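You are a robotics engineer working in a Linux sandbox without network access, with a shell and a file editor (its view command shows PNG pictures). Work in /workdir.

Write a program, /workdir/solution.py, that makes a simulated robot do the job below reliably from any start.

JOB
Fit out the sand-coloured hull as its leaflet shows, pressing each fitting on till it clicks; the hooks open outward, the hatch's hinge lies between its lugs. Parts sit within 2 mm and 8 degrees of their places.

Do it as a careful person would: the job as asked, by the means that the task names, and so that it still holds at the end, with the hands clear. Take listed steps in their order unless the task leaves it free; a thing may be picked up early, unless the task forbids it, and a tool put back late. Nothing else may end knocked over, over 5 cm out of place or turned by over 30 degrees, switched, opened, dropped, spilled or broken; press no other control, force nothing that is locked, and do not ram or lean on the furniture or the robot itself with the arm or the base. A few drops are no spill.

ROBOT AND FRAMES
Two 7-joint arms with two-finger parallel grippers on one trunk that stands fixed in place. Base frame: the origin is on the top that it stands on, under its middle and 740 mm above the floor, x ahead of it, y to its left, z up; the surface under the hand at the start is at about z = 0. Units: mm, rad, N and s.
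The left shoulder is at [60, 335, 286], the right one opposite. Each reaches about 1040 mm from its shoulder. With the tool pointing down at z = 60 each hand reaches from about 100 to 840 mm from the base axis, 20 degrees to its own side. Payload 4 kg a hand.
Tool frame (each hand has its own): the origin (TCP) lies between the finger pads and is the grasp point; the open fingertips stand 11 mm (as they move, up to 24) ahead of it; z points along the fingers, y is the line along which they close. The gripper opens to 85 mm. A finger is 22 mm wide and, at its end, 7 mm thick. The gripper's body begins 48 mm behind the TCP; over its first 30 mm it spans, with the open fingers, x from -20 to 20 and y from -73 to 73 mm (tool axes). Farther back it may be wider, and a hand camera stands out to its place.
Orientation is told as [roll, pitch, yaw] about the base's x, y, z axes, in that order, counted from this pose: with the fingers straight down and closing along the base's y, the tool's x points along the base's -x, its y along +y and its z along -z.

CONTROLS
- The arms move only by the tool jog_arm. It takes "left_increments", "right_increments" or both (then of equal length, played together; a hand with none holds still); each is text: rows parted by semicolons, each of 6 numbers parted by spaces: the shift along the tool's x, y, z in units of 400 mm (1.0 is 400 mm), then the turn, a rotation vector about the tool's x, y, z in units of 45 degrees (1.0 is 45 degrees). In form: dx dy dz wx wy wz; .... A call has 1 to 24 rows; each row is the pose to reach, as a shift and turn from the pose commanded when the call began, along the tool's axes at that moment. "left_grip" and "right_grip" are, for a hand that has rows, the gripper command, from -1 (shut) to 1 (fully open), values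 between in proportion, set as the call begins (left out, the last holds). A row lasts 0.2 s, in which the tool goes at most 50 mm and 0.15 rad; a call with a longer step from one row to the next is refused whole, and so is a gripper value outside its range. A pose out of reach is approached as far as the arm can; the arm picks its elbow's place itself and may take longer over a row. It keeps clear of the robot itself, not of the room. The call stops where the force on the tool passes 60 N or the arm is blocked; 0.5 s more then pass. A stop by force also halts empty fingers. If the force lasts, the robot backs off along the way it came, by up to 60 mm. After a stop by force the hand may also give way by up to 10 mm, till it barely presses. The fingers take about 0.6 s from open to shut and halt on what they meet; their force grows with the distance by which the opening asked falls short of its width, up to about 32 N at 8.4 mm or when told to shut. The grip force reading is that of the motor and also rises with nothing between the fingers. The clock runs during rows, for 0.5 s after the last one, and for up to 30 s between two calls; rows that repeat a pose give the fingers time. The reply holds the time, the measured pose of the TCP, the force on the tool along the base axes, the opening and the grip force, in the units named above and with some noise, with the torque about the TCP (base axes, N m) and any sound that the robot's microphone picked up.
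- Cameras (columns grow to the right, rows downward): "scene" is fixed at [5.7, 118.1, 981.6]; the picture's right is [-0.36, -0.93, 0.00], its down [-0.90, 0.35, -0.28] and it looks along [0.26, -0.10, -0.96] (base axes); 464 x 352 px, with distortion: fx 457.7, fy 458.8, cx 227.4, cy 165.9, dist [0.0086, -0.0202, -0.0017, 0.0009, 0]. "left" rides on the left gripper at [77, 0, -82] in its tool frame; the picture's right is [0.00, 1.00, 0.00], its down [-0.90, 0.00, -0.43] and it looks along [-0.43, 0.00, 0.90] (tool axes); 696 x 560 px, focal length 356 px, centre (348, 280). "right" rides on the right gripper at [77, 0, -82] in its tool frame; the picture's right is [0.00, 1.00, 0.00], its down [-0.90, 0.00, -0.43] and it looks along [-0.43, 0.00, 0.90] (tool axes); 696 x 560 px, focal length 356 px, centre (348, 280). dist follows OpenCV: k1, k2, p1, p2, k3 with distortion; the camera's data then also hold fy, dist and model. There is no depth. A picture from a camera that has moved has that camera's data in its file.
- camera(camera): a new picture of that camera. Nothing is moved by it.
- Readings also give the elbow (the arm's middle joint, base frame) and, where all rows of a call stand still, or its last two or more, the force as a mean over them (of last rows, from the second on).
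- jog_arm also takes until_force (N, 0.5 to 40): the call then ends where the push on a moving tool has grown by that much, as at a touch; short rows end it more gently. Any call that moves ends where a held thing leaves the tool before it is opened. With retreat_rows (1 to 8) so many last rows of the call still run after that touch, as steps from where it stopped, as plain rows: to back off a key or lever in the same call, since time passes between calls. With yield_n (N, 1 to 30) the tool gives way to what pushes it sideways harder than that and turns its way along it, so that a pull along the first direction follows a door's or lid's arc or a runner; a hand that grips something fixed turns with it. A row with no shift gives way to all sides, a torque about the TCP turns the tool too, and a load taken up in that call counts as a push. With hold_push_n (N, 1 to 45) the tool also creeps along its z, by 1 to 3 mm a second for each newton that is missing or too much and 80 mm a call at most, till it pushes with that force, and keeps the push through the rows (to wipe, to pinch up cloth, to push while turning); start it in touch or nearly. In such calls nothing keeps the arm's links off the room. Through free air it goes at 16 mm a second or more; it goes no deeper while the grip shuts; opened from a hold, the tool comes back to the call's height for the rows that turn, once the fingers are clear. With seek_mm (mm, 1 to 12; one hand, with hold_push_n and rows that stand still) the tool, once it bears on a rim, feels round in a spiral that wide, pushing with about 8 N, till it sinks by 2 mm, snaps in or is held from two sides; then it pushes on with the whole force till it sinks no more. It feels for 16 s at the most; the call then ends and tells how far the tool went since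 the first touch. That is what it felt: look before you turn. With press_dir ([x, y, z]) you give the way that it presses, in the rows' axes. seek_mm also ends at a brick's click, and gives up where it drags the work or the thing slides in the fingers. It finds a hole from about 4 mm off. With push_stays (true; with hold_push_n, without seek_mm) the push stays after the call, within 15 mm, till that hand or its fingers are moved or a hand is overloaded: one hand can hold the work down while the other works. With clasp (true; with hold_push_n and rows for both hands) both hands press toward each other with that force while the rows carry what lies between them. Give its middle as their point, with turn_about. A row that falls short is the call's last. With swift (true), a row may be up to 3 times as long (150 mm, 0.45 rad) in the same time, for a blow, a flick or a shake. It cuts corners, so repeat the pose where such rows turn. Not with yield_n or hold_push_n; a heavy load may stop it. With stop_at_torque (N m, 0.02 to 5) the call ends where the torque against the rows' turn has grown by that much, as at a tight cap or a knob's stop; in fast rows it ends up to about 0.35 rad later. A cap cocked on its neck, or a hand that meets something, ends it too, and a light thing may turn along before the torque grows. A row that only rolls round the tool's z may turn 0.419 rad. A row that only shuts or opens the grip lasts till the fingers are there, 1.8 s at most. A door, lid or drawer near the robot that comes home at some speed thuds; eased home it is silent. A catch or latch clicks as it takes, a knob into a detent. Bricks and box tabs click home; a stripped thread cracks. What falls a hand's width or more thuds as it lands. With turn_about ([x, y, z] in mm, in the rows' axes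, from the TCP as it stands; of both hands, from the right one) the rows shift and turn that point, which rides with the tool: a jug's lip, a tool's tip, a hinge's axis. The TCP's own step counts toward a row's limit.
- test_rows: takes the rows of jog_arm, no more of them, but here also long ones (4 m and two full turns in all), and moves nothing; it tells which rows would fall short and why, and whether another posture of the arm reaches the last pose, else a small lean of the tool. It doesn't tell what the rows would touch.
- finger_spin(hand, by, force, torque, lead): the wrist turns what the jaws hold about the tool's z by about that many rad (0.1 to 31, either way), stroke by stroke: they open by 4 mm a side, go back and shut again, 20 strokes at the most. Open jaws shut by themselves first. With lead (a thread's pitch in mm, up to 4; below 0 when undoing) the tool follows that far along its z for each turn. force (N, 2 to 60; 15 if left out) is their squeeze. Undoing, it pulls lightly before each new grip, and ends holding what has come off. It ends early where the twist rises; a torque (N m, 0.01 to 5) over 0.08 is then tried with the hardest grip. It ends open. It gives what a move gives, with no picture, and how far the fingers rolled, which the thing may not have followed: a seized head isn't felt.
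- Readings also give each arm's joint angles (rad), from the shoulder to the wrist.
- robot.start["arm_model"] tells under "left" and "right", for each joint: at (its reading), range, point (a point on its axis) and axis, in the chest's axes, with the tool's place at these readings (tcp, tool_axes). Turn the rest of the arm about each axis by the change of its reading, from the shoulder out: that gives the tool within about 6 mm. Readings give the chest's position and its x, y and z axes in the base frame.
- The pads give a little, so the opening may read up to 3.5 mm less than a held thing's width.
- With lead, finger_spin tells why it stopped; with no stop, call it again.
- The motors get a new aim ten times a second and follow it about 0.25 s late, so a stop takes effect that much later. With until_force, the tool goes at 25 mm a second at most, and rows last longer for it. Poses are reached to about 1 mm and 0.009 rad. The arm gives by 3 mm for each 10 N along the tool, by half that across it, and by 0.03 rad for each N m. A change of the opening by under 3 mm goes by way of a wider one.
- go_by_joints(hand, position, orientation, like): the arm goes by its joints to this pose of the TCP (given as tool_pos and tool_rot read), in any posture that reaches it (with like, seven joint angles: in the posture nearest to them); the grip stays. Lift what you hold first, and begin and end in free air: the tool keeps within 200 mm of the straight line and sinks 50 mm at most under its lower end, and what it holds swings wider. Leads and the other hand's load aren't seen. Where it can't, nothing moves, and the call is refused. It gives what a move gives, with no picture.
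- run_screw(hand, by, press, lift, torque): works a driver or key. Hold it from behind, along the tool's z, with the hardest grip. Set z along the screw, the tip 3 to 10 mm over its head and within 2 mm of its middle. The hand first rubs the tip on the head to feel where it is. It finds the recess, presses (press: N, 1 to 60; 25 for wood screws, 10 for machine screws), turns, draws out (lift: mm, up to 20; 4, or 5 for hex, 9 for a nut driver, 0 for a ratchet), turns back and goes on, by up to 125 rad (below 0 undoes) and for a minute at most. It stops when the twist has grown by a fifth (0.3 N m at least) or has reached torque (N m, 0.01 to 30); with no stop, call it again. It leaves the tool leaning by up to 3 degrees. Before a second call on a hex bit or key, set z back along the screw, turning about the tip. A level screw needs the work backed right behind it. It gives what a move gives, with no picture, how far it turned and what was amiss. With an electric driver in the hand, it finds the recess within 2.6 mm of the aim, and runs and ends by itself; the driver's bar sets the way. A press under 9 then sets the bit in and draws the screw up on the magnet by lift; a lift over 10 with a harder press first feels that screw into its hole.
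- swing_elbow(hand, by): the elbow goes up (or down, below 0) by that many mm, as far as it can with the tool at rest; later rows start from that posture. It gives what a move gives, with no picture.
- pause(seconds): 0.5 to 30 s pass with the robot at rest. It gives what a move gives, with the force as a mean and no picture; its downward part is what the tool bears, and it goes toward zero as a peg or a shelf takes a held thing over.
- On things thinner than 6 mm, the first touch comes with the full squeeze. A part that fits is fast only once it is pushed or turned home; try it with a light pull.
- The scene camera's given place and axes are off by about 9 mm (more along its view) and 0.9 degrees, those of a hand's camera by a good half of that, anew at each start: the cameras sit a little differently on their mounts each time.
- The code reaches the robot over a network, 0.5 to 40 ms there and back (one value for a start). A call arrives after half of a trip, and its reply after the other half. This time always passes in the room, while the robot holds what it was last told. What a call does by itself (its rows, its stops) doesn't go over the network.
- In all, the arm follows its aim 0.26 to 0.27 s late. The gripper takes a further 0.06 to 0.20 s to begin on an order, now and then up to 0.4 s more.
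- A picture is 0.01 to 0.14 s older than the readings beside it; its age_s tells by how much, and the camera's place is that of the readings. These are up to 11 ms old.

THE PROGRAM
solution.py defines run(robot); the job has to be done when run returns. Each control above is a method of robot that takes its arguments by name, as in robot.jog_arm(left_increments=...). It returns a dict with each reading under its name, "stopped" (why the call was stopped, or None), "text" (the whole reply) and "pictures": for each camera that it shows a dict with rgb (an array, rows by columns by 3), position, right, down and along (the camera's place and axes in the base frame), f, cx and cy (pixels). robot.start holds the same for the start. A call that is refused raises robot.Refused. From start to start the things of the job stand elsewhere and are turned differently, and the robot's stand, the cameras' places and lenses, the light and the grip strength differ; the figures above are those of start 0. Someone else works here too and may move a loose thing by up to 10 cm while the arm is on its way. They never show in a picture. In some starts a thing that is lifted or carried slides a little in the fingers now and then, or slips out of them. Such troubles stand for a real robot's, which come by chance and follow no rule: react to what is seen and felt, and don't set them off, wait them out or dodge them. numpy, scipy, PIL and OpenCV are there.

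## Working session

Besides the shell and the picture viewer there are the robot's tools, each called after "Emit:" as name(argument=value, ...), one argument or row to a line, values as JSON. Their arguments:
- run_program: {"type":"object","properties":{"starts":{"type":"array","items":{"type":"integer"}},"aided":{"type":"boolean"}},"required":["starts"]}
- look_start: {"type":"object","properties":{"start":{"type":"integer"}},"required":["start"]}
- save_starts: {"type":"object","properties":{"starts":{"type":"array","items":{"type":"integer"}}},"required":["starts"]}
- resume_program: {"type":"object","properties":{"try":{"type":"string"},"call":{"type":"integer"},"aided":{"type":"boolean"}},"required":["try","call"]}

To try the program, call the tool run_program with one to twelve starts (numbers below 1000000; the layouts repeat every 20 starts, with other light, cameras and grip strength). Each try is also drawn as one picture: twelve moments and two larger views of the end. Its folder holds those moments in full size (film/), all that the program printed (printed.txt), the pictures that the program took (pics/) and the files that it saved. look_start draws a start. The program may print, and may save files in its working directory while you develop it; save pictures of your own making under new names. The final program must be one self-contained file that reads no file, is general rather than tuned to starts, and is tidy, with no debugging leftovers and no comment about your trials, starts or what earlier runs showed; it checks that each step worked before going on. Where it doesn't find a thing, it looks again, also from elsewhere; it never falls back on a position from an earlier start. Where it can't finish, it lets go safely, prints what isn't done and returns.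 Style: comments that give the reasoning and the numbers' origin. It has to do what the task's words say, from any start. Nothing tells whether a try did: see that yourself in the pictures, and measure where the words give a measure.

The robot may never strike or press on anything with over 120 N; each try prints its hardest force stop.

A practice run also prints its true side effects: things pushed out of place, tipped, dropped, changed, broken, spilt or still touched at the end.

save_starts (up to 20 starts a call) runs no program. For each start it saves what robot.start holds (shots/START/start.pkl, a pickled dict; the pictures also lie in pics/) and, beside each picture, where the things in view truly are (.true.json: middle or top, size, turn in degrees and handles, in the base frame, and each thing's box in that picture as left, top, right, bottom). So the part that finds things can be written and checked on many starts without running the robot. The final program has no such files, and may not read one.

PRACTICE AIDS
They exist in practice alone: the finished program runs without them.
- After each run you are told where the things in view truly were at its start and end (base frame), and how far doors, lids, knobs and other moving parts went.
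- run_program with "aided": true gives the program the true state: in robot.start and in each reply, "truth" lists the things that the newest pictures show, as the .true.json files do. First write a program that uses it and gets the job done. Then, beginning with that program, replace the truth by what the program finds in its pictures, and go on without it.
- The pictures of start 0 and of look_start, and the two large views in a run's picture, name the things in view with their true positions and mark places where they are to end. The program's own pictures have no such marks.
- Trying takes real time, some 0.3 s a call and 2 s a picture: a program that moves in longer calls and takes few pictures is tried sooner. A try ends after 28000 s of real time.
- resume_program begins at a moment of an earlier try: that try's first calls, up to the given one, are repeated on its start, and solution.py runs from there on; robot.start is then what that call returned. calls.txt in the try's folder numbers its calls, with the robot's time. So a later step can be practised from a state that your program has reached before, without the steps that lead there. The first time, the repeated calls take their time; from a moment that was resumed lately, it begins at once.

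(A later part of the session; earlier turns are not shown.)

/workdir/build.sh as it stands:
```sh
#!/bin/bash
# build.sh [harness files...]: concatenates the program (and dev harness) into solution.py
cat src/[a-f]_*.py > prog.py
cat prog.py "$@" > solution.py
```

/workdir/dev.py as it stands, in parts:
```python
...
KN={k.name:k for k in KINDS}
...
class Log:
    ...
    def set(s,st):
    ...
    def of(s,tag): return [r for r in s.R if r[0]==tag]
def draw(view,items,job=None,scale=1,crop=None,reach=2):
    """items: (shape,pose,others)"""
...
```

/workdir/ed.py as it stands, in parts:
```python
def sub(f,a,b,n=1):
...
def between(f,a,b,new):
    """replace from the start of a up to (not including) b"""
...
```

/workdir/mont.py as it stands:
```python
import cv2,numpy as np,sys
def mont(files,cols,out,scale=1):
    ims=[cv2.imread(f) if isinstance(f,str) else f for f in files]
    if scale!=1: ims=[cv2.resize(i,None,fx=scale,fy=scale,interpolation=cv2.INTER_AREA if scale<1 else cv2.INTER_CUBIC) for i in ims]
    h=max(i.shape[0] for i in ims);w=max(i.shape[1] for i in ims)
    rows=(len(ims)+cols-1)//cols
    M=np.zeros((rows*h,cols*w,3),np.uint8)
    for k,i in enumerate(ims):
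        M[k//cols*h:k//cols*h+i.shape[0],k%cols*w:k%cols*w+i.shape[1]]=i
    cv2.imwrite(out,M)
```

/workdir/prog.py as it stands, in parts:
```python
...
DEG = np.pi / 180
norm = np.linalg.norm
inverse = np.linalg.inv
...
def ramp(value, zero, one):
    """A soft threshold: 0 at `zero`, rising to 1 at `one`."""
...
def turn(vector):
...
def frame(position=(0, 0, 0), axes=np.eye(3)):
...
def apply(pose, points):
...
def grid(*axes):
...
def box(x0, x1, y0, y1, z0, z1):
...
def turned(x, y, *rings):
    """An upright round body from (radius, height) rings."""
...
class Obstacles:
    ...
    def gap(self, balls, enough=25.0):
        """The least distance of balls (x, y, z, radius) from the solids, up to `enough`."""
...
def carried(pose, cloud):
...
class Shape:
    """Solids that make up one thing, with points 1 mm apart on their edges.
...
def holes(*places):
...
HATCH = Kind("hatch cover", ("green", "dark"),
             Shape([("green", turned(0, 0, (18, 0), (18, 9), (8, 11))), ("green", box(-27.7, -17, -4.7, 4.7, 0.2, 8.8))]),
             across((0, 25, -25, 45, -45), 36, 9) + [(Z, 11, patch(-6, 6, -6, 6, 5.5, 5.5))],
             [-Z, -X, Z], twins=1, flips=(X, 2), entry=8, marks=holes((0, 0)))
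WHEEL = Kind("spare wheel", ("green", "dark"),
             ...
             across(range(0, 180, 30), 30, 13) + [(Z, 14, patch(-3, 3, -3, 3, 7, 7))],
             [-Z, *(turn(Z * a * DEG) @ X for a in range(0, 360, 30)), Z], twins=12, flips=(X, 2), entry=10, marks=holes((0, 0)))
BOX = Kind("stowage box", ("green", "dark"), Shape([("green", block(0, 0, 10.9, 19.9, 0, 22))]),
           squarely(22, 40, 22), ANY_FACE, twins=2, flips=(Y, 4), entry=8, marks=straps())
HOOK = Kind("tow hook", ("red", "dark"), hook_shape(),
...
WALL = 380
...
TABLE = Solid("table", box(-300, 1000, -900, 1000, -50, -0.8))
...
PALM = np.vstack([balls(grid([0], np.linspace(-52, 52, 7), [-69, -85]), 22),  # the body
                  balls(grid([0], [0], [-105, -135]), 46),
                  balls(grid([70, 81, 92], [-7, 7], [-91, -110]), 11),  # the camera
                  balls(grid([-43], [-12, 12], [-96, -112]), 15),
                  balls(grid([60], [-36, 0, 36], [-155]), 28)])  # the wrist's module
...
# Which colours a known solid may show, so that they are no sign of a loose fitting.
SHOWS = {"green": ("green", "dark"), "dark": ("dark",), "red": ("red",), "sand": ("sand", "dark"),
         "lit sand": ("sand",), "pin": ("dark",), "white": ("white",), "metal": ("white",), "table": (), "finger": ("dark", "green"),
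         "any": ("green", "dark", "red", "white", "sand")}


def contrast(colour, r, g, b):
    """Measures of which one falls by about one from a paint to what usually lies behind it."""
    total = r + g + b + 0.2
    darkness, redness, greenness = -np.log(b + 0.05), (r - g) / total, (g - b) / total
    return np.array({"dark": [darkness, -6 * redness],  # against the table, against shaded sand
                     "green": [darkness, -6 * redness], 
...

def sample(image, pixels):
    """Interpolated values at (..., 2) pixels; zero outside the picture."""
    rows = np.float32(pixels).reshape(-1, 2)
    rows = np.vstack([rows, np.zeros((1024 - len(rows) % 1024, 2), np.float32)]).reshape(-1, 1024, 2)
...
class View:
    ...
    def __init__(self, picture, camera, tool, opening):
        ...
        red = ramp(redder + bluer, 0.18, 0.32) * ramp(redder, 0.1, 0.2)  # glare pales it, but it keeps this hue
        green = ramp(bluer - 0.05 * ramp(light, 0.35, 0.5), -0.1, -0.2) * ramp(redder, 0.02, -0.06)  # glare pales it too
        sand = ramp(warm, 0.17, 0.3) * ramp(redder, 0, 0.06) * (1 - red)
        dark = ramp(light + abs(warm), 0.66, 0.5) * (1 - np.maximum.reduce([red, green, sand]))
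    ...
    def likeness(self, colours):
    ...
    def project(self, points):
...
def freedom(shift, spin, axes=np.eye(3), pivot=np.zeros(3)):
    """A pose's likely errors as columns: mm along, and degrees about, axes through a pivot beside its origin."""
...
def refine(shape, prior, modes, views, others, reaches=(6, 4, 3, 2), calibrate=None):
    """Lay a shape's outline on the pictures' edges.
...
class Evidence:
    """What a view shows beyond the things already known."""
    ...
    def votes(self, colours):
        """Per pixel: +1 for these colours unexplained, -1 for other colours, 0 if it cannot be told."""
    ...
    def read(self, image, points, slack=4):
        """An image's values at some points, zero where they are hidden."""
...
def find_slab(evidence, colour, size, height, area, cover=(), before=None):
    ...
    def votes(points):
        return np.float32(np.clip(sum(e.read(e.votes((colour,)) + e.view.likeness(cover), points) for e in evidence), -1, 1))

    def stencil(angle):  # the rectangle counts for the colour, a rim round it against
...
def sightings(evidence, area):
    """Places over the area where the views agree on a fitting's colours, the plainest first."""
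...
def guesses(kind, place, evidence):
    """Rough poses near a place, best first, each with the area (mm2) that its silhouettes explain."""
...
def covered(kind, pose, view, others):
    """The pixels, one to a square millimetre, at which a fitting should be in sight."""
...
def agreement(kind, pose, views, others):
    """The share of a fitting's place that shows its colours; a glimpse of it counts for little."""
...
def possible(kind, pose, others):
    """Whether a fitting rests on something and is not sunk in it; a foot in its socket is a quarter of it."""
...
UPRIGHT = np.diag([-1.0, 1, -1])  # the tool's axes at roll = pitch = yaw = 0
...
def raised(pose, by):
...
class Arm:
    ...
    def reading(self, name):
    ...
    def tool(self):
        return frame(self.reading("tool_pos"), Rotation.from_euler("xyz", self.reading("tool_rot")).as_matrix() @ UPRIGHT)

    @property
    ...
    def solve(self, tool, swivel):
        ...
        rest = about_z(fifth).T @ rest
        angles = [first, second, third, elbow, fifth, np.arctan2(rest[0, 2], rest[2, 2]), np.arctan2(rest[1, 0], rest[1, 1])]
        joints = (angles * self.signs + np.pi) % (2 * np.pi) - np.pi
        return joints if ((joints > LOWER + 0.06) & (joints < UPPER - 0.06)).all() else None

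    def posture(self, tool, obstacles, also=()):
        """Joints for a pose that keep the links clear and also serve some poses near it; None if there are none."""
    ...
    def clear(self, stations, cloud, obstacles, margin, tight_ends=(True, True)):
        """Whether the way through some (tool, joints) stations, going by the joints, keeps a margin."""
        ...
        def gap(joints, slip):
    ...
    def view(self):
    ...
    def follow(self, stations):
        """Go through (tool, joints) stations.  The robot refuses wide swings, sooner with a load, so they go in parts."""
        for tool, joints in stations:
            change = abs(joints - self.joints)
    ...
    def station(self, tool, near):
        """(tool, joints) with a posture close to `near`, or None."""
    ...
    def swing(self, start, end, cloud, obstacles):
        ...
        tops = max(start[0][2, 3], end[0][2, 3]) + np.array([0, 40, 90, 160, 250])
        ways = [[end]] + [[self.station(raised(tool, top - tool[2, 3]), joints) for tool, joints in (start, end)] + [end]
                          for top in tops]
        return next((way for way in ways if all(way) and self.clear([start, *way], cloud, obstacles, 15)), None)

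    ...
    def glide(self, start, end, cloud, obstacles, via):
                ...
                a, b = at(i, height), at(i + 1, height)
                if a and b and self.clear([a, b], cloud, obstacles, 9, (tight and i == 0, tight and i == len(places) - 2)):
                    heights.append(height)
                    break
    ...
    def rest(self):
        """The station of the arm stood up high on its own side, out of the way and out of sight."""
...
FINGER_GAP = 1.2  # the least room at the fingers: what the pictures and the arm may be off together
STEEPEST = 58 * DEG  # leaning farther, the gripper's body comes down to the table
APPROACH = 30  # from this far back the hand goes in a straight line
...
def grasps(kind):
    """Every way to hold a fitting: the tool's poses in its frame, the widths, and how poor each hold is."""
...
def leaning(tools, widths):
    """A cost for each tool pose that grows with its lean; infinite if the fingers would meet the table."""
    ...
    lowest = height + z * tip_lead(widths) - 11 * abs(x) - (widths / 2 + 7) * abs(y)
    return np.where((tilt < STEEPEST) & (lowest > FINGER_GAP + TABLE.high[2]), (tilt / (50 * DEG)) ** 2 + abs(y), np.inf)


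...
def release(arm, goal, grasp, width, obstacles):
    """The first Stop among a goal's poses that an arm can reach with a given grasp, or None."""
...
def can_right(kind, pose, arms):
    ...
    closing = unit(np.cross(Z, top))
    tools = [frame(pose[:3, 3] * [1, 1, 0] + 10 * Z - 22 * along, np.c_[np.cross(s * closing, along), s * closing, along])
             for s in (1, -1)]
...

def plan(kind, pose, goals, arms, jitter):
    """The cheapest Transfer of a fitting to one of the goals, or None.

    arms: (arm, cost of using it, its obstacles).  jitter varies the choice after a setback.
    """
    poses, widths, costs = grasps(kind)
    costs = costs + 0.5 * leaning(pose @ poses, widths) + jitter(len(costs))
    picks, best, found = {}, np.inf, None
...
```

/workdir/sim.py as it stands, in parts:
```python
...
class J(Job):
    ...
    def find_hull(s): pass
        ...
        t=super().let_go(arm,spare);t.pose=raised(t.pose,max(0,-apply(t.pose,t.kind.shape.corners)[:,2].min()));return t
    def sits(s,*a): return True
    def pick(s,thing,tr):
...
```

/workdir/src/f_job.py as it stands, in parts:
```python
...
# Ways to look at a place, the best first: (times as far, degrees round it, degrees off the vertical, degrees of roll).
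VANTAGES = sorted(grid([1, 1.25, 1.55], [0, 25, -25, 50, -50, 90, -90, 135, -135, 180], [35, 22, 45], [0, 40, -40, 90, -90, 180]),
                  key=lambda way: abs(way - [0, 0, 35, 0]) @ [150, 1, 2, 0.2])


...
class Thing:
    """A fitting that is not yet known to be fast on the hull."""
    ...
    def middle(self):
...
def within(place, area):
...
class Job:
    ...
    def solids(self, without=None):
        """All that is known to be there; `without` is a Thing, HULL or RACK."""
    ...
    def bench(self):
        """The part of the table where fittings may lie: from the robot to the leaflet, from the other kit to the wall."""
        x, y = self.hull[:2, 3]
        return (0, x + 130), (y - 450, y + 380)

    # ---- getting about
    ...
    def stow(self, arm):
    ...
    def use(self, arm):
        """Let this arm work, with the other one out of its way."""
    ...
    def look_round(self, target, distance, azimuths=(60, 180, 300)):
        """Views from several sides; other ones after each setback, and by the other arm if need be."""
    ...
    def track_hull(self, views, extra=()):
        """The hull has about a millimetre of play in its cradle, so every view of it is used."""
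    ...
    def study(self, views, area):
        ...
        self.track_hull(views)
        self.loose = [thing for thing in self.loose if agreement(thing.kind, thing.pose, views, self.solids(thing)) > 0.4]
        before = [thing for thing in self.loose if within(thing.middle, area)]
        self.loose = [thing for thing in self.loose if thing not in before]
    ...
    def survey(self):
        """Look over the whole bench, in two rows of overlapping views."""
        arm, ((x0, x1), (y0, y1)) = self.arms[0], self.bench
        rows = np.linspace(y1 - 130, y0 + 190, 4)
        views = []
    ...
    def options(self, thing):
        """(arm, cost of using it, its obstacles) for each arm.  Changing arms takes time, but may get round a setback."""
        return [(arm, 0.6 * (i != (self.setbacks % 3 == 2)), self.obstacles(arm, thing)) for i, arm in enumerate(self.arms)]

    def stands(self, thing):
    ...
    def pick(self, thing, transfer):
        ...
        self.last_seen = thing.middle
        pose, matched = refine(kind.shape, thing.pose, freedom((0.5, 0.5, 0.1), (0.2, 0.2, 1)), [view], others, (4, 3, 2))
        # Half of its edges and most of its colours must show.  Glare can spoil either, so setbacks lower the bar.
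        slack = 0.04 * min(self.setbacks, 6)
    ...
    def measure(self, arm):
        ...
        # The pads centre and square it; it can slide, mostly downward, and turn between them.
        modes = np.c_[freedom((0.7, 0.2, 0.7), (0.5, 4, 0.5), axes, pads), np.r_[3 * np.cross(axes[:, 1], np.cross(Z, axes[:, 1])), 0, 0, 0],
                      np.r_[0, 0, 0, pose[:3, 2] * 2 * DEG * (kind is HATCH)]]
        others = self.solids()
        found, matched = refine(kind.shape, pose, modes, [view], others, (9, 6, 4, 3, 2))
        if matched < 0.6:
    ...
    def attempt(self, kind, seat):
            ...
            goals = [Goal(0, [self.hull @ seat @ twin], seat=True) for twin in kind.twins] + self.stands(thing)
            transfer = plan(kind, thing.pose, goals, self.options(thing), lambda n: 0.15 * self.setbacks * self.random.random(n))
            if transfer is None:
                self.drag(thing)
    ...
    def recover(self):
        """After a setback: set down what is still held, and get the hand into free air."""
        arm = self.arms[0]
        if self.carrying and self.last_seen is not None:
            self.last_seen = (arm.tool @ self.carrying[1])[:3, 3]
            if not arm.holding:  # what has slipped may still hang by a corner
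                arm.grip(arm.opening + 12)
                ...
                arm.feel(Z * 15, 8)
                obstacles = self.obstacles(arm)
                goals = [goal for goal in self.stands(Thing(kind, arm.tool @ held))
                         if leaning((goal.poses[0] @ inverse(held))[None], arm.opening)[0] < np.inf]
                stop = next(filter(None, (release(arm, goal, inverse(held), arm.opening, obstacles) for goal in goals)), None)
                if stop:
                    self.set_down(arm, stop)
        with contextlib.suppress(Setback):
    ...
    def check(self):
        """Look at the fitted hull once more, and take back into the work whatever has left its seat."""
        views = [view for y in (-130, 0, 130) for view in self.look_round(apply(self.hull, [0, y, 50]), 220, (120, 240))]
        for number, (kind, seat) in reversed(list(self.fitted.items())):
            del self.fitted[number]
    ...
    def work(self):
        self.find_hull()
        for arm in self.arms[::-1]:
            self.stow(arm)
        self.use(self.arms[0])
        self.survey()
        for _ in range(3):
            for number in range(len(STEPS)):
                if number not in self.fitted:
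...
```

```bash
cd /workdir && cat > e4.py <<'EOF'
from ed import *
sub('B','''             Shape([("green", turned(0, 0, (18, 0), (18, 9), (8, 11))), ("green", box(-27.7, -17, -4.7, 4.7, 0.2, 8.8))]),
''','''             Shape([("green", turned(0, 0, (18, 0), (18, 9), (8, 11))),
                    ("green", box(-27.7, -17, -4.7, 4.7, 0.2, 8.8))]),  # the lid and its hinge
''')
sub('B','''             [-Z, *(turn(Z * a * DEG) @ X for a in range(0, 360, 30)), Z], twins=12, flips=(X, 2), entry=10, marks=holes((0, 0)))
''','''             [-Z, *(turn(Z * a * DEG) @ X for a in range(0, 360, 30)), Z],
             twins=12, flips=(X, 2), entry=10, marks=holes((0, 0)))
''')
between('C','SHOWS = {','\n\ndef contrast','''SHOWS = {"green": ("green", "dark"), "dark": ("dark",), "red": ("red",), "sand": ("sand", "dark"),
         "lit sand": ("sand",), "pin": ("dark",), "white": ("white",), "metal": ("white",), "table": (),
         "finger": ("dark", "green"), "any": ("green", "dark", "red", "white", "sand")}
''')
between('C','    return np.array({"dark": [darkness','\n\ndef sample','''    if colour in ("dark", "green"):
        return np.array([darkness, -6 * redness])  # against the table, against shaded sand
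    if colour == "green on dark":
        return np.array([darkness, -darkness, -6 * redness, 6 * greenness])
    return np.array([3 * {"red": redness, "pin": b - r}.get(colour, r - b)])
''')
sub('C','''        green = ramp(bluer - 0.05 * ramp(light, 0.35, 0.5), -0.1, -0.2) * ramp(redder, 0.02, -0.06)  # glare pales it too
''','''        glare = ramp(light, 0.35, 0.5)  # green is this light only where it mirrors the lamps, and then it is paler
        green = ramp(bluer - 0.05 * glare, -0.1, -0.2) * ramp(redder, 0.02, -0.06)
''')
sub('C','''        return np.float32(np.clip(sum(e.read(e.votes((colour,)) + e.view.likeness(cover), points) for e in evidence), -1, 1))
''','''        total = sum(e.read(e.votes((colour,)) + e.view.likeness(cover), points) for e in evidence)
        return np.float32(np.clip(total, -1, 1))
''')
sub('D','''        return frame(self.reading("tool_pos"), Rotation.from_euler("xyz", self.reading("tool_rot")).as_matrix() @ UPRIGHT)
''','''        axes = Rotation.from_euler("xyz", self.reading("tool_rot")).as_matrix() @ UPRIGHT
        return frame(self.reading("tool_pos"), axes)
''')
sub('D','''        angles = [first, second, third, elbow, fifth, np.arctan2(rest[0, 2], rest[2, 2]), np.arctan2(rest[1, 0], rest[1, 1])]
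        joints = (angles * self.signs + np.pi) % (2 * np.pi) - np.pi
''','''        sixth, seventh = np.arctan2(rest[0, 2], rest[2, 2]), np.arctan2(rest[1, 0], rest[1, 1])
        joints = ([first, second, third, elbow, fifth, sixth, seventh] * self.signs + np.pi) % (2 * np.pi) - np.pi
''')
sub('D','''        """Go through (tool, joints) stations.  The robot refuses wide swings, sooner with a load, so they go in parts."""
''','''        """Go through (tool, joints) stations.  Wide swings are refused, sooner with a load, so they go in parts."""
''')
sub('D','''        ways = [[end]] + [[self.station(raised(tool, top - tool[2, 3]), joints) for tool, joints in (start, end)] + [end]
                          for top in tops]
''','''        arches = [[self.station(raised(tool, top - tool[2, 3]), q) for tool, q in (start, end)] for top in tops]
        ways = [[*arch, end] for arch in ([], *arches)]
''')
sub('D','''                if a and b and self.clear([a, b], cloud, obstacles, 9, (tight and i == 0, tight and i == len(places) - 2)):
''','''                tight_ends = tight and i == 0, tight and i == len(places) - 2
                if a and b and self.clear([a, b], cloud, obstacles, 9, tight_ends):
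''')
sub('E','''    return np.where((tilt < STEEPEST) & (lowest > FINGER_GAP + TABLE.high[2]), (tilt / (50 * DEG)) ** 2 + abs(y), np.inf)
''','''    allowed = (tilt < STEEPEST) & (lowest > FINGER_GAP + TABLE.high[2])
    return np.where(allowed, (tilt / (50 * DEG)) ** 2 + abs(y), np.inf)
''')
between('E','    tools = [frame(pose[:3, 3] * [1, 1, 0]','\n\ndef plan','''    place = pose[:3, 3] * [1, 1, 0] + 10 * Z - 22 * along
    tools = [frame(place, np.c_[np.cross(s * closing, along), s * closing, along]) for s in (1, -1)]
    return any(obstacles.gap(carried(tool, PALM)) > 5
               and arm.posture(tool, obstacles, [raised(tool, APPROACH)]) is not None
               for arm, _, obstacles in arms for tool in tools)
''')
sub('F','''VANTAGES = sorted(grid([1, 1.25, 1.55], [0, 25, -25, 50, -50, 90, -90, 135, -135, 180], [35, 22, 45], [0, 40, -40, 90, -90, 180]),
                  key''','''VANTAGES = sorted(grid([1, 1.25, 1.55], [0, 25, -25, 50, -50, 90, -90, 135, -135, 180],
                       [35, 22, 45], [0, 40, -40, 90, -90, 180]),
                  key''')
sub('F','''        """The part of the table where fittings may lie: from the robot to the leaflet, from the other kit to the wall."""
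        x, y = self.hull[:2, 3]
        return (0, x + 130), (y - 450, y + 380)
''','''        """Where on the table fittings may lie: from the robot to the leaflet, from the other kit to the wall."""
        x, y = self.hull[:2, 3]
        return (0, x + 130), (y - 450, y + WALL)
''')
sub('F','''        self.loose = [thing for thing in self.loose if agreement(thing.kind, thing.pose, views, self.solids(thing)) > 0.4]
''','''        self.loose = [t for t in self.loose if agreement(t.kind, t.pose, views, self.solids(t)) > 0.4]
''')
sub('F','''        """(arm, cost of using it, its obstacles) for each arm.  Changing arms takes time, but may get round a setback."""
        return [(arm, 0.6 * (i != (self.setbacks % 3 == 2)), self.obstacles(arm, thing)) for i, arm in enumerate(self.arms)]
''','''        """(arm, cost of using it, its obstacles) for each arm.  A change takes time, but may get round a setback."""
        favourite = self.arms[self.setbacks % 3 == 2]
        return [(arm, 0.6 * (arm is not favourite), self.obstacles(arm, thing)) for arm in self.arms]
''')
sub('F','''        pose, matched = refine(kind.shape, thing.pose, freedom((0.5, 0.5, 0.1), (0.2, 0.2, 1)), [view], others, (4, 3, 2))
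''','''        modes = freedom((0.5, 0.5, 0.1), (0.2, 0.2, 1))
        pose, matched = refine(kind.shape, thing.pose, modes, [view], others, (4, 3, 2))
''')
between('F','        modes = np.c_[freedom((0.7, 0.2, 0.7)','        others = self.solids()\n        found','''        sag = np.r_[3 * np.cross(axes[:, 1], np.cross(Z, axes[:, 1])), 0, 0, 0]
        spin = np.r_[0, 0, 0, pose[:3, 2] * 2 * DEG * (kind is HATCH)]  # the pads do not square a round lid
        modes = np.c_[freedom((0.7, 0.2, 0.7), (0.5, 4, 0.5), axes, pads), sag, spin]
''')
sub('F','''            transfer = plan(kind, thing.pose, goals, self.options(thing), lambda n: 0.15 * self.setbacks * self.random.random(n))
''','''            jitter = 0.15 * self.setbacks * self.random.random(len(grasps(kind)[0]))
            transfer = plan(kind, thing.pose, goals, self.options(thing), jitter)
''')
sub('E','jitter(len(costs))','jitter')
sub('E','jitter varies the choice after a setback.','jitter, a cost for each grasp, varies the choice.')
sub('F','''                obstacles = self.obstacles(arm)
                goals = [goal for goal in self.stands(Thing(kind, arm.tool @ held))
                         if leaning((goal.poses[0] @ inverse(held))[None], arm.opening)[0] < np.inf]
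                stop = next(filter(None, (release(arm, goal, inverse(held), arm.opening, obstacles) for goal in goals)), None)
                if stop:
''','''                grasp, obstacles = inverse(held), self.obstacles(arm)
                stops = (release(arm, goal, grasp, arm.opening, obstacles)
                         for goal in self.stands(Thing(kind, arm.tool @ held))
                         if leaning((goal.poses[0] @ grasp)[None], arm.opening)[0] < np.inf)
                if stop := next(filter(None, stops), None):
''')
sub('F','''        views = [view for y in (-130, 0, 130) for view in self.look_round(apply(self.hull, [0, y, 50]), 220, (120, 240))]
''','''        places = apply(self.hull, grid([0], [-130, 0, 130], [50]))
        views = [view for place in places for view in self.look_round(place, 220, (120, 240))]
''')
EOF
python3 e4.py; for f in src/*.py; do awk -v f=$f 'length>120 {print f":"NR": "length": "$0}' $f; done; sleep 420; cat v/sim_0.txt v/sim_2.txt
```

```text
0 10 42s 248 ['r', 'l'] 
1 10 35s 243 ['l'] 
2 10 32s 251 ['l'] 
3 10 22s 247 ['l'] 
4 10 22s 253 ['r', 'l'] 
5 10 31s 268 ['r', 'l'] 
6 10 27s 246 ['l'] 
7 10 24s 256 ['l'] 
8 10 28s 248 ['l'] 
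9 10 27s 250 ['l'] 
10 10 72s 265 ['l', 'r'] 
11 10 34s 279 ['l'] picks 3
12 10 22s 259 ['r', 'l'] 
13 10 21s 245 ['l'] 
14 10 25s 245 ['l'] 
15 10 26s 250 ['l'] 
16 10 22s 241 ['l'] 
17 10 23s 248 ['l'] 
18 10 24s 280 ['r', 'l'] picks 2
19 10 21s 252 ['l'] 
0 10 44s 255 ['r', 'l'] [mud flap z1 at [506. -82.]]
1 10 44s 370 ['l'] [mud flap z1 at [508. -51.]] | [mud flap z0 at [308.  16.]] | picks 3 | [mud flap z1 at [508. 237.]] | [mud flap z0 at [401. 337.]] | picks 4
2 10 73s 320 ['l', 'r'] [armour plate z0 at [245. -25.]] | [hatch cover z0 at [311. 133.]] | picks 3
3 10 53s 329 ['l'] [hatch cover z0 at [321.  10.]] | picks 3 | [stowage box z0 at [312. 207.]] | picks 3 | [mud flap z1 at [230. 103.]]
4 10 52s 295 ['r', 'l'] [armour plate z0 at [206. 126.]] | [mud flap z1 at [377. 289.]]
5 10 59s 388 ['r', 'l'] [spare wheel z0 at [ 390. -135.]] | [stowage box z0 at [319. 117.]] | picks 3 | [mud flap z0 at [378. 315.]] | picks 3 | [mud flap z1 at [247. -40.]]
6 10 49s 312 ['l'] [armour plate z0 at [273.  20.]] | [hatch cover z0 at [297.  47.]] | picks 3 | [mud flap z1 at [328. 306.]]
7 10 77s 383 ['r', 'l'] [armour plate z0 at [ 237. -127.]] | picks 3 | [spare wheel z0 at [314. -68.]] | [stowage box z0 at [399. 267.]] | picks 3 | [mud flap z0 at [ 296. -100.]] | [mud flap z1 at [314. 332.]]
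8 10 43s 356 ['r', 'l'] [hatch cover z0 at [332.  31.]] | picks 3 | [tow hook z0 at [293.  62.]] | [mud flap z0 at [321.   1.]] | picks 3
9 10 51s 403 ['r', 'l'] [armour plate z0 at [325.  10.]] | picks 3 | [hatch cover z0 at [327. 148.]] | picks 3 | [stowage box z0 at [353. 264.]] | picks 3 | [mud flap z0 at [311. -50.]]
10 10 59s 392 ['l', 'r'] [spare wheel z0 at [307. 465.]] | [tow hook z-0 at [300. 202.]] | picks 3 | [mud flap z0 at [310. 398.]] | picks 3 | [mud flap z1 at [396. 482.]]
11 10 29s 431 ['r', 'l'] [spare wheel z1 at [323. -27.]] | [tow hook z-0 at [306. -11.]] | picks 4 | [tow hook z-0 at [253.  71.]] | picks 4 | [mud flap z0 at [246. 316.]] | picks 3
12 10 42s 427 ['r', 'l'] [armour plate z0 at [323. 119.]] | [hatch cover z0 at [324. 182.]] | picks 3 | [stowage box z0 at [130.  58.]] | picks 3 | [tow hook z0 at [250. -72.]] | [mud flap z0 at [263.  20.]] | [mud flap z1 at [369. 259.]]
13 10 20s 338 ['l'] [armour plate z1 at [248. -58.]] | [spare wheel z0 at [323. 150.]] | picks 3 | [mud flap z0 at [303. 412.]] | picks 3
14 10 29s 336 ['r', 'l'] [spare wheel z0 at [302. -46.]] | [stowage box z0 at [268.  23.]] | [tow hook z1 at [263. -36.]] | [mud flap z1 at [299. 163.]] | [mud flap z1 at [260. 306.]]
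```

```bash
cd /workdir && cat > e5.py <<'EOF'
from ed import *
sub('F','''        self.find_hull()
        for arm in self.arms[::-1]:
            self.stow(arm)
        self.use(self.arms[0])
        self.survey()
        for _ in range(3):
''','''        self.find_hull()
        with contextlib.suppress(Setback):  # what fails of this is made up for when the first fitting is sought
            for arm in self.arms[::-1]:
                self.stow(arm)
            self.survey()
        for _ in range(3):
''')
sub('F','''        arm, ((x0, x1), (y0, y1)) = self.arms[0], self.bench
''','''        arm = self.arms[0]
        self.use(arm)
        (x0, x1), (y0, y1) = self.bench
''')
EOF
python3 e5.py; sleep 100; tail -5 v/sim_2.txt; pgrep -f sim.py; ./build.sh harness.py; sed -i 's/def sits(s,\*a)/def sits(s,*a)/' sim.py; python3 bench.py g3 g2 2>&1 | tail -30
```

```text
11 10 29s 431 ['r', 'l'] [spare wheel z1 at [323. -27.]] | [tow hook z-0 at [306. -11.]] | picks 4 | [tow hook z-0 at [253.  71.]] | picks 4 | [mud flap z0 at [246. 316.]] | picks 3
12 10 42s 427 ['r', 'l'] [armour plate z0 at [323. 119.]] | [hatch cover z0 at [324. 182.]] | picks 3 | [stowage box z0 at [130.  58.]] | picks 3 | [tow hook z0 at [250. -72.]] | [mud flap z0 at [263.  20.]] | [mud flap z1 at [369. 259.]]
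13 10 20s 338 ['l'] [armour plate z1 at [248. -58.]] | [spare wheel z0 at [323. 150.]] | picks 3 | [mud flap z0 at [303. 412.]] | picks 3
14 10 29s 336 ['r', 'l'] [spare wheel z0 at [302. -46.]] | [stowage box z0 at [268.  23.]] | [tow hook z1 at [263. -36.]] | [mud flap z1 at [299. 163.]] | [mud flap z1 at [260. 306.]]
15 10 35s 425 ['r', 'l'] [hatch cover z0 at [324. 146.]] | picks 3 | [spare wheel z0 at [301. -73.]] | picks 3 | [stowage box z-1 at [252.  16.]] | picks 3 | [tow hook z-0 at [233. 117.]] | picks 4
8668
[((False, 'any', 'GHOST'), 1), ((False, 'hull', 'BAD'), 1), ((False, 'hull', 'MISS'), 9), ((False, 'hull', 'ok'), 3), ((False, 'table', 'BAD'), 3), ((False, 'table', 'MISS'), 8), ((False, 'table', 'ok'), 33), ((True, 'hull', 'BAD'), 3), ((True, 'hull', 'MISS'), 5), ((True, 'table', 'ok'), 15)] mean s 2.4
21_12 BAD mud flap [465. 260.   5.] [(239, (73, 90, np.float64(8.0)))]
21_13 BAD spare whe [390.  40.  55.] [(94, (14, 59, np.float64(0.8)))]
21_16 MISS mud flap [175. 220.  25.] [138]
21_16 MISS mud flap [265. 220.  35.] [313, 325, 337, 349]
21_2 MISS tow hook [260. 160.  25.] [80]
21_2 BAD mud flap [465. 325.  20.] [(224, (0, 21, np.float64(2.9)))]
21_3 MISS mud flap [ 510. -125.    0.] [224, 265]
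23_13 MISS mud flap [460. 320.  25.] [10]
23_13 MISS mud flap [460. 360.  10.] [13]
24_17 MISS mud flap [285. 165.  20.] [471]
24_17 BAD mud flap [285. 165.  15.] [(477, (90, 89, np.float64(5.3)))]
24_17 MISS mud flap [290. 140.  25.] [477, 550]
24_17 MISS stowage b [280. 190.  30.] [480]
24_17 BAD mud flap [265. 215.  25.] [(609, (15, 15, np.float64(3.0)))]
24_17 GHOST spare whe [430. 205.  35.] [647]
24_6 MISS mud flap [215. 255.  25.] [96]
24_7 MISS spare whe [ 365. -145.    5.] [80]
24_7 MISS stowage b [ 365. -180.   10.] [80]
24_7 MISS mud flap [455. 215.  35.] [259, 262, 266, 269, 272]
24_8 BAD armour pl [395.  40.  60.] [(21, (13, 3, np.float64(4.2)))]
24_9 BAD mud flap [280. 180.  25.] [(93, (0, 9, np.float64(1.6)))]
```

```bash
cd /workdir && python3 - <<'EOF'
from dev import *
ims=[]
for run,v0,c in (('024_start7',259,[455,215,35]),('021_start16',313,[265,220,35])):
  L=Log(run)
  for _,vs,area,st in L.of('study'):
    if vs[0]==v0:
        j=L.set(st);print(vs,np.round(area),[(t.kind.name,t.middle.round()) for t in j.loose],j.rack is not None and j.rack[:3,3])
        for i in vs:
            v=L.view(i);ims.append(draw(v,[],scale=2,crop=(c,110)))
cv2.imwrite('v/a.png',np.vstack([np.hstack(ims[k:k+3]+[ims[0]*0]*(3-len(ims[k:k+3]))) for k in range(0,len(ims),3)]))
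EOF
grep -n "study \[259" -B6 -A30 runs/024_start7/trace.txt | cut -c1-170 | head -60; (python3 bench.py g4 > v/bench_g4.txt 2>&1 &)
```

```text
[259, 260, 261] [[387. 547.]
 [137. 297.]] [('mud flap', array([225., -16.,   3.])), ('mud flap', array([467., 217.,  35.]))] [246.54 215.79   0.  ]
[313, 314, 315, 316, 317, 318] [[   0.  445.]
 [-385.  445.]] [] [153.93 131.9    0.  ]
377-[1277]    measure 257 w 4.2 m 0.68 a 0.96 [ 1.08 -0.19 -0.16  0.22  1.4  -0.08] err [-1.2 -0.2 -3.9] yaw 91/-90 tilt 2/8 hull [ 0.14 -0.05]
378-[1284]    PRESS mud flap
379-[1288]    push 6 {} foot None F [0.1 0.6 5.3]
380-[1291]    push 12 {} foot None F [ 1.5 -0.9 12. ]
381-[1294]    sits True [258] m 0.50 a 0.74 mud flap [0.38 0.23 1.5 ] err [12.3 -0.3  0.6] yaw -91/-90 tilt 1/91
382-[1294] XX attempt Setback it has not clicked
383:[1304] study [259, 260, 261] 1.1s hull [415.24  64.15   0.15] 0.24 rack [246.  216.5] n 2
384-[1304]    reviewed [ 0.36 -0.19  0.    0.   -0.    0.23]
385-[1304] == attempt mud flap [ 52.  152.6  16. ] setbacks 2 t 2561.6
386-[1313] study [262, 263, 264] 1.0s hull [415.02  64.     0.15] 0.21 rack [245.5 216.4] n 2
387-[1313] plan 1.0s right seat w 22.0 tip [-7.2  0.  16.3] tilt 9/10 cam [-0.   1.   0.2] spare 7 8 cost 0.18 0.09 q3 0.0 0.0
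388-[1318] XX attempt Setback it is no longer where it was
389-[1328] study [266, 267, 268] 0.6s hull [414.9   63.7    0.15] 0.25 rack [245.8 216. ] n 1
390-[1328]    reviewed [ 0.02 -0.63  0.    0.   -0.    0.24]
391-[1328] == attempt mud flap [ 52.  152.6  16. ] setbacks 3 t 2617.8
392-[1328]    SEARCH mud flap [467.25 216.68  34.63]
393-[1337] study [269, 270, 271] 1.0s hull [414.99  64.05   0.15] 0.24 rack [245.5 216.5] n 1
394-[1361] study [272, 273, 274, 275, 276, 277, 278, 279] 6.8s hull [415.37  63.76   0.15] 0.16 rack [246.8 216.3] n 1
395-[1361]     + mud flap [224.9 -16.7   2.5] err [-0.1 -0.7  0.5] yaw 104/60 tilt 90/90
396-[1370] study [280, 281, 282] 0.8s hull [415.18  64.19   0.15] 0.29 rack [246.3 216.8] n 1
397-[1379] study [283, 284, 285] 0.8s hull [415.28  64.18   0.15] 0.42 rack [246.6 216.6] n 1
398-[1388] study [286, 287, 288] 0.8s hull [415.49  64.     0.15] 0.34 rack [246.5 216.5] n 1
399-[1397] study [289, 290, 291] 1.0s hull [414.84  64.19   0.15] 0.32 rack [246.1 217.3] n 1
400-[1406] study [292, 293, 294] 0.7s hull [414.91  64.07   0.15] 0.22 rack [245.6 217.2] n 1
401-[1415] study [295, 296, 297] 0.9s hull [414.94  63.88   0.15] 0.13 rack [245.5 216.6] n 1
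402-[1424] study [298, 299, 300] 1.2s hull [415.37  63.95   0.15] 0.18 rack [247.  217.5] n 1
403-[1424]     + mud flap [225.  -16.4   2.4] err [ 0.  -0.4  0.4] yaw -88/60 tilt 90/90
404-[1424] plan 0.6s right DOWN [225.  -15.   -0.2] z[0. 0. 1.] x[0. 1. 0.] w 22.0 tip [ 6.5  0.  16.3] tilt 50/40 cam [ 0.   0.8 -0.6] spare 14 8 cost 0.40 0.07 q3 0.7 0
405-[1429]    pickview 301 m 0.87 a 0.91
406-[1435]    measure 302 w 21.8 m 0.81 a 0.97 [-0.07  0.06  0.76 -0.06  0.16  0.03] err [ 0.1  1.1 -0.1] yaw -12/-139 tilt 90/90 hull [0. 0.]
407-[1437]    >> go_by_joints stopped (right hand): the held thing left the tool; the commanded pose is now the measured one
408-[1437] XX attempt Dropped it slipped out of the fingers
409-[1450] study [303, 304, 305] 1.0s hull [415.19  63.92   0.15] 0.25 rack [245.5 217.1] n 0
410-[1450]    reviewed [ 0.31 -0.42  0.   -0.   -0.    0.24]
411-[1450] == attempt mud flap [ 52.  152.6  16. ] setbacks 4 t 2942.0
412-[1450]    SEARCH mud flap [239.28 -36.56  13.55]
413-[1459] study [306, 307, 308] 2.7s hull [414.79  64.12   0.15] 0.15 rack [246.4 216.8] n 1
```

View /workdir/v/a.png

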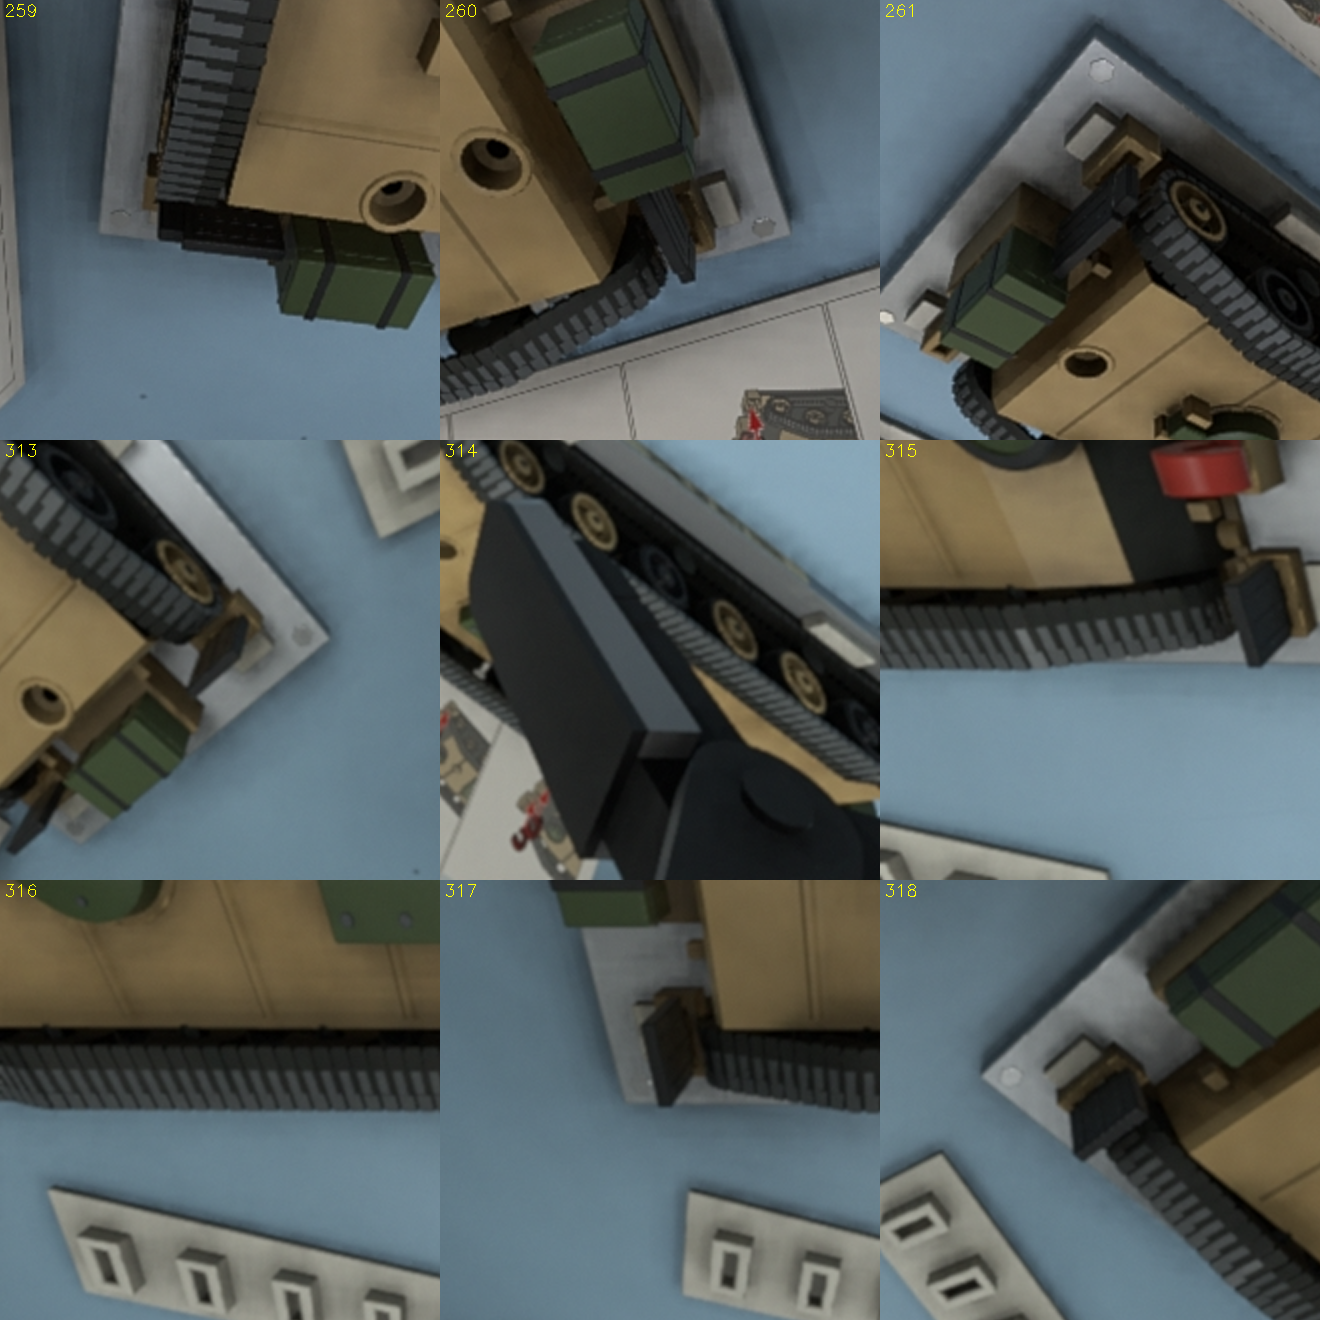

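```bash
cd /workdir && grep -n "END\|XX\|+ mud flap \[4" runs/024_start7/trace.txt | tail -22 | cut -c1-170; cat > d1.py <<'EOF'
from dev import *
L=Log(sys.argv[1]);c=np.array(eval(sys.argv[2]),float);kind=KN[sys.argv[3]]
_ref=prog.refine
for _,vs,area,st in L.of('study'):
    if vs[0] in map(int,sys.argv[4:]):
        j=L.set(st);j.loose=[t for t in j.loose if not within(t.middle,area)];views=[L.view(i) for i in vs]
        j.track_hull(views);ev=[Evidence(v,j.solids()) for v in views]
        P=sightings(ev,area);print(vs,'sightings',[p.round() for p in P])
        for p in P:
            if norm(p-c)<25:
                for a,pose in guesses(kind,p,ev):
                    modes=freedom(4,10,pivot=pose[:3,:3]@kind.shape.middle);o=j.solids()
                    q,m=refine(kind.shape,pose,modes,views,o,(8,6,4,3,2))
                    votes=np.concatenate([sample(e.votes(kind.colours),covered(kind,q,e.view,o)) for e in ev])
                    print('  area %.0f'%a,apply(pose,kind.shape.middle).round(),pose[:3,2],'->',apply(q,kind.shape.middle).round(1),q[:3,2],'m %.2f votes %.2f n %d'%(m,votes.mean(),len(votes)),possible(kind,q,o))
        ims=[]
        for e in ev:
            u=np.clip(e.view.project(c),100,[596,460]).astype(int);vt=e.votes(kind.colours)
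            im=np.dstack([np.clip(-vt,0,1),np.clip(vt,0,1),0*vt])*255
            ims.append(np.vstack([cv2.resize(x[u[1]-100:u[1]+100,u[0]-100:u[0]+100].astype(np.uint8),None,fx=2,fy=2) for x in (e.view.rgb[:,:,::-1],im)]))
        cv2.imwrite('v/a.png',np.hstack(ims))
EOF
python3 d1.py 024_start7 [455,215,35] 'mud flap' 262 266 269 259
```

```text
359:[1206]     + mud flap [466.1 267.5   2.4] err [ 0.1 -0.5  0.4] yaw -26/90 tilt 90/90
382:[1294] XX attempt Setback it has not clicked
388:[1318] XX attempt Setback it is no longer where it was
408:[1437] XX attempt Dropped it slipped out of the fingers
420:[1510]     + mud flap [454.8 216.5  34.6] err [-0.2 -0.5  0.6] yaw 91/-90 tilt 91/91
422:[1519]     + mud flap [455.  216.4  34.8] err [-0.  -0.6  0.8] yaw 90/-90 tilt 91/91
432:[1535]     + mud flap [464.4 276.6   3.3] err [0.4 0.6 1.3] yaw 56/-3 tilt 90/90
434:[1546]     + mud flap [464.4 276.4   3.5] err [0.4 0.4 1.5] yaw 98/-3 tilt 90/90
437:[1557] XX attempt Setback the fingers did not close on it
439:[1568]     + mud flap [464.7 279.9   2.6] err [-0.3 -0.1  0.6] yaw -3/-4 tilt 90/90
443:[1577]     + mud flap [464.9 279.9   2.7] err [-0.1 -0.1  0.7] yaw 5/-4 tilt 90/90
446:[1586] XX attempt Setback the right arm was stopped on its way
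449:[1598]     + mud flap [464.8 280.    2.3] err [-0.2 -0.   0.3] yaw 45/-4 tilt 90/90
453:[1609]     + mud flap [464.7 279.9   2.3] err [-0.3 -0.1  0.3] yaw 43/-4 tilt 90/90
457:[1619] XX attempt Setback the right arm was stopped on its way
460:[1630]     + mud flap [464.6 280.1   2.3] err [-0.4  0.1  0.3] yaw 95/-4 tilt 90/90
464:[1641]     + mud flap [464.8 280.    2.4] err [-0.2 -0.   0.4] yaw 29/-4 tilt 90/90
478:[1699] XX attempt Dropped it slipped out of the fingers
517:[1848] XX attempt Dropped forced
538:[1907] XX attempt Dropped it slipped out of the fingers
548:[1946] XX attempt Dropped it slipped out of the fingers
602:[2094] END real 3614 sim 4332.1 ['snap', 'snap', 'snap', 'snap', 'snap', 'snap', 'snap', 'snap', 'pop', 'snap', 'pop', 'snap', 'pop', 'snap', 'snap'] {'go_by_joints':
[259, 260, 261] sightings [array([459., 219.,  34.])]
  area 282 [453. 217.  34.] [ 1. -0.  0.] -> [455.  216.8  34.5] [ 1.   -0.01 -0.03] m 0.58 votes 0.22 n 1273 True
  area 227 [451. 213.  30.] [0.68 0.18 0.71] -> [453.4 214.6  30.2] [0.81 0.15 0.57] m 0.38 votes 0.23 n 989 True
[262, 263, 264] sightings [array([453., 223.,  27.])]
  area 470 [453. 217.  35.] [ 1. -0.  0.] -> [454.1 216.3  34.4] [ 1.    0.   -0.01] m 0.57 votes 0.29 n 1379 True
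[266, 267, 268] sightings [array([452., 219.,  34.])]
  area 177 [452. 217.  34.] [ 1. -0.  0.] -> [453.9 216.4  34.8] [ 1.   -0.01 -0.09] m 0.56 votes 0.21 n 1150 True
[269, 270, 271] sightings [array([455., 220.,  33.])]
  area 256 [453. 216.  33.] [ 1. -0.  0.] -> [454.9 216.5  30.4] [ 1.   -0.01  0.07] m 0.59 votes 0.18 n 1261 True
```

View /workdir/v/a.png

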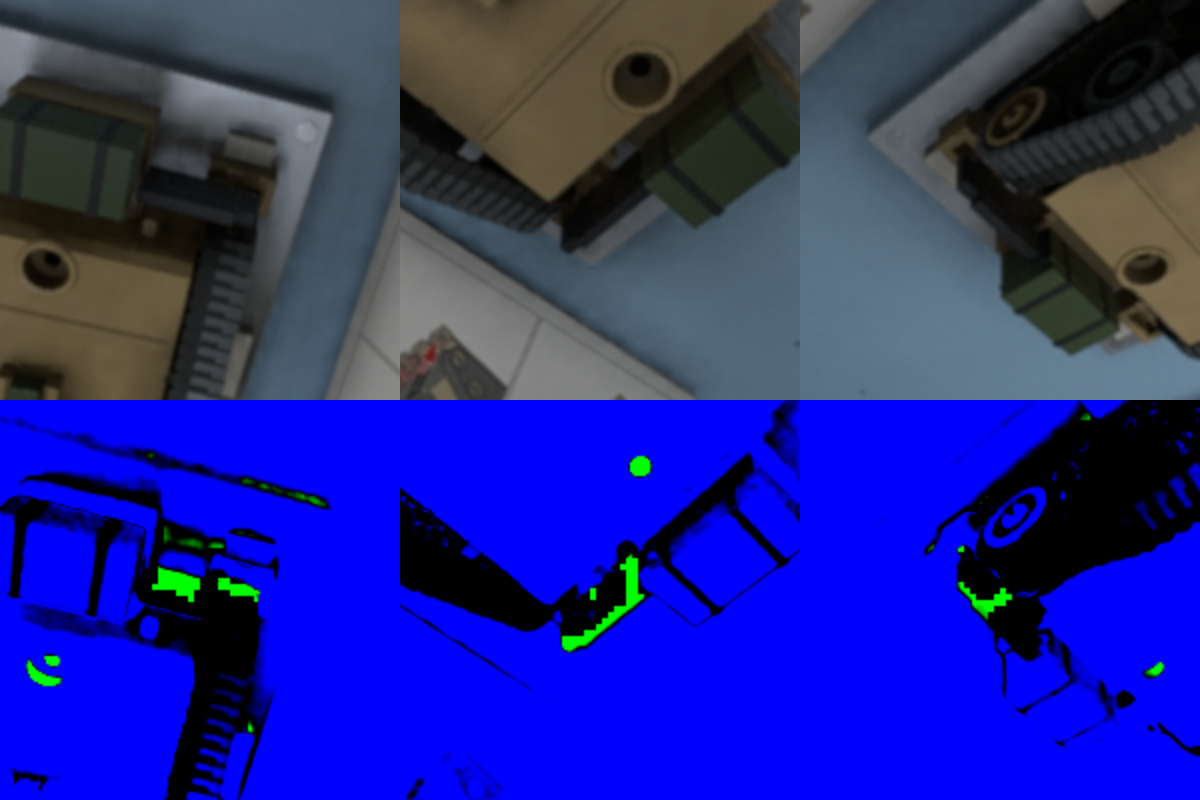

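```bash
cd /workdir && sleep 420; cat v/bench_g4.txt | head -30; tail -4 v/sim_2.txt | cut -c1-200; ./build.sh harness.py; python3 -c "import solution"
```

```text
16 10 139s 562 ['r', 'l'] [armour plate z-1 at [208. -39.]] | FAILED armour plate [ 150. -135.    5.] | picks 8 | [hatch cover z0 at [123. -73.]] | [stowage box z0 at [271. 283.]] | picks 3 | [mud fla
17 10 40s 478 ['r', 'l'] [hatch cover z1 at [202.  72.]] | [stowage box z0 at [248. 206.]] | e box:no free way there | picks 3 | [tow hook z-0 at [316. -17.]] | picks 4 | [mud flap z0 at [ 297. -121.]
18 10 85s 443 ['l', 'r'] [armour plate z0 at [316.  14.]] | picks 3 | [tow hook z-0 at [ 255. -135.]] | picks 5 | [tow hook z0 at [312. -56.]] | picks 3 | [mud flap z0 at [269.  35.]] | picks 3
19 10 89s 523 ['r', 'l'] [armour plate z0 at [  80. -211.]] | picks 3 | [hatch cover z-1 at [ 171. -144.]] | picks 3 | [spare wheel z-0 at [279. -25.]] | [tow hook z1 at [286. -84.]] | [tow hook z0 at
```

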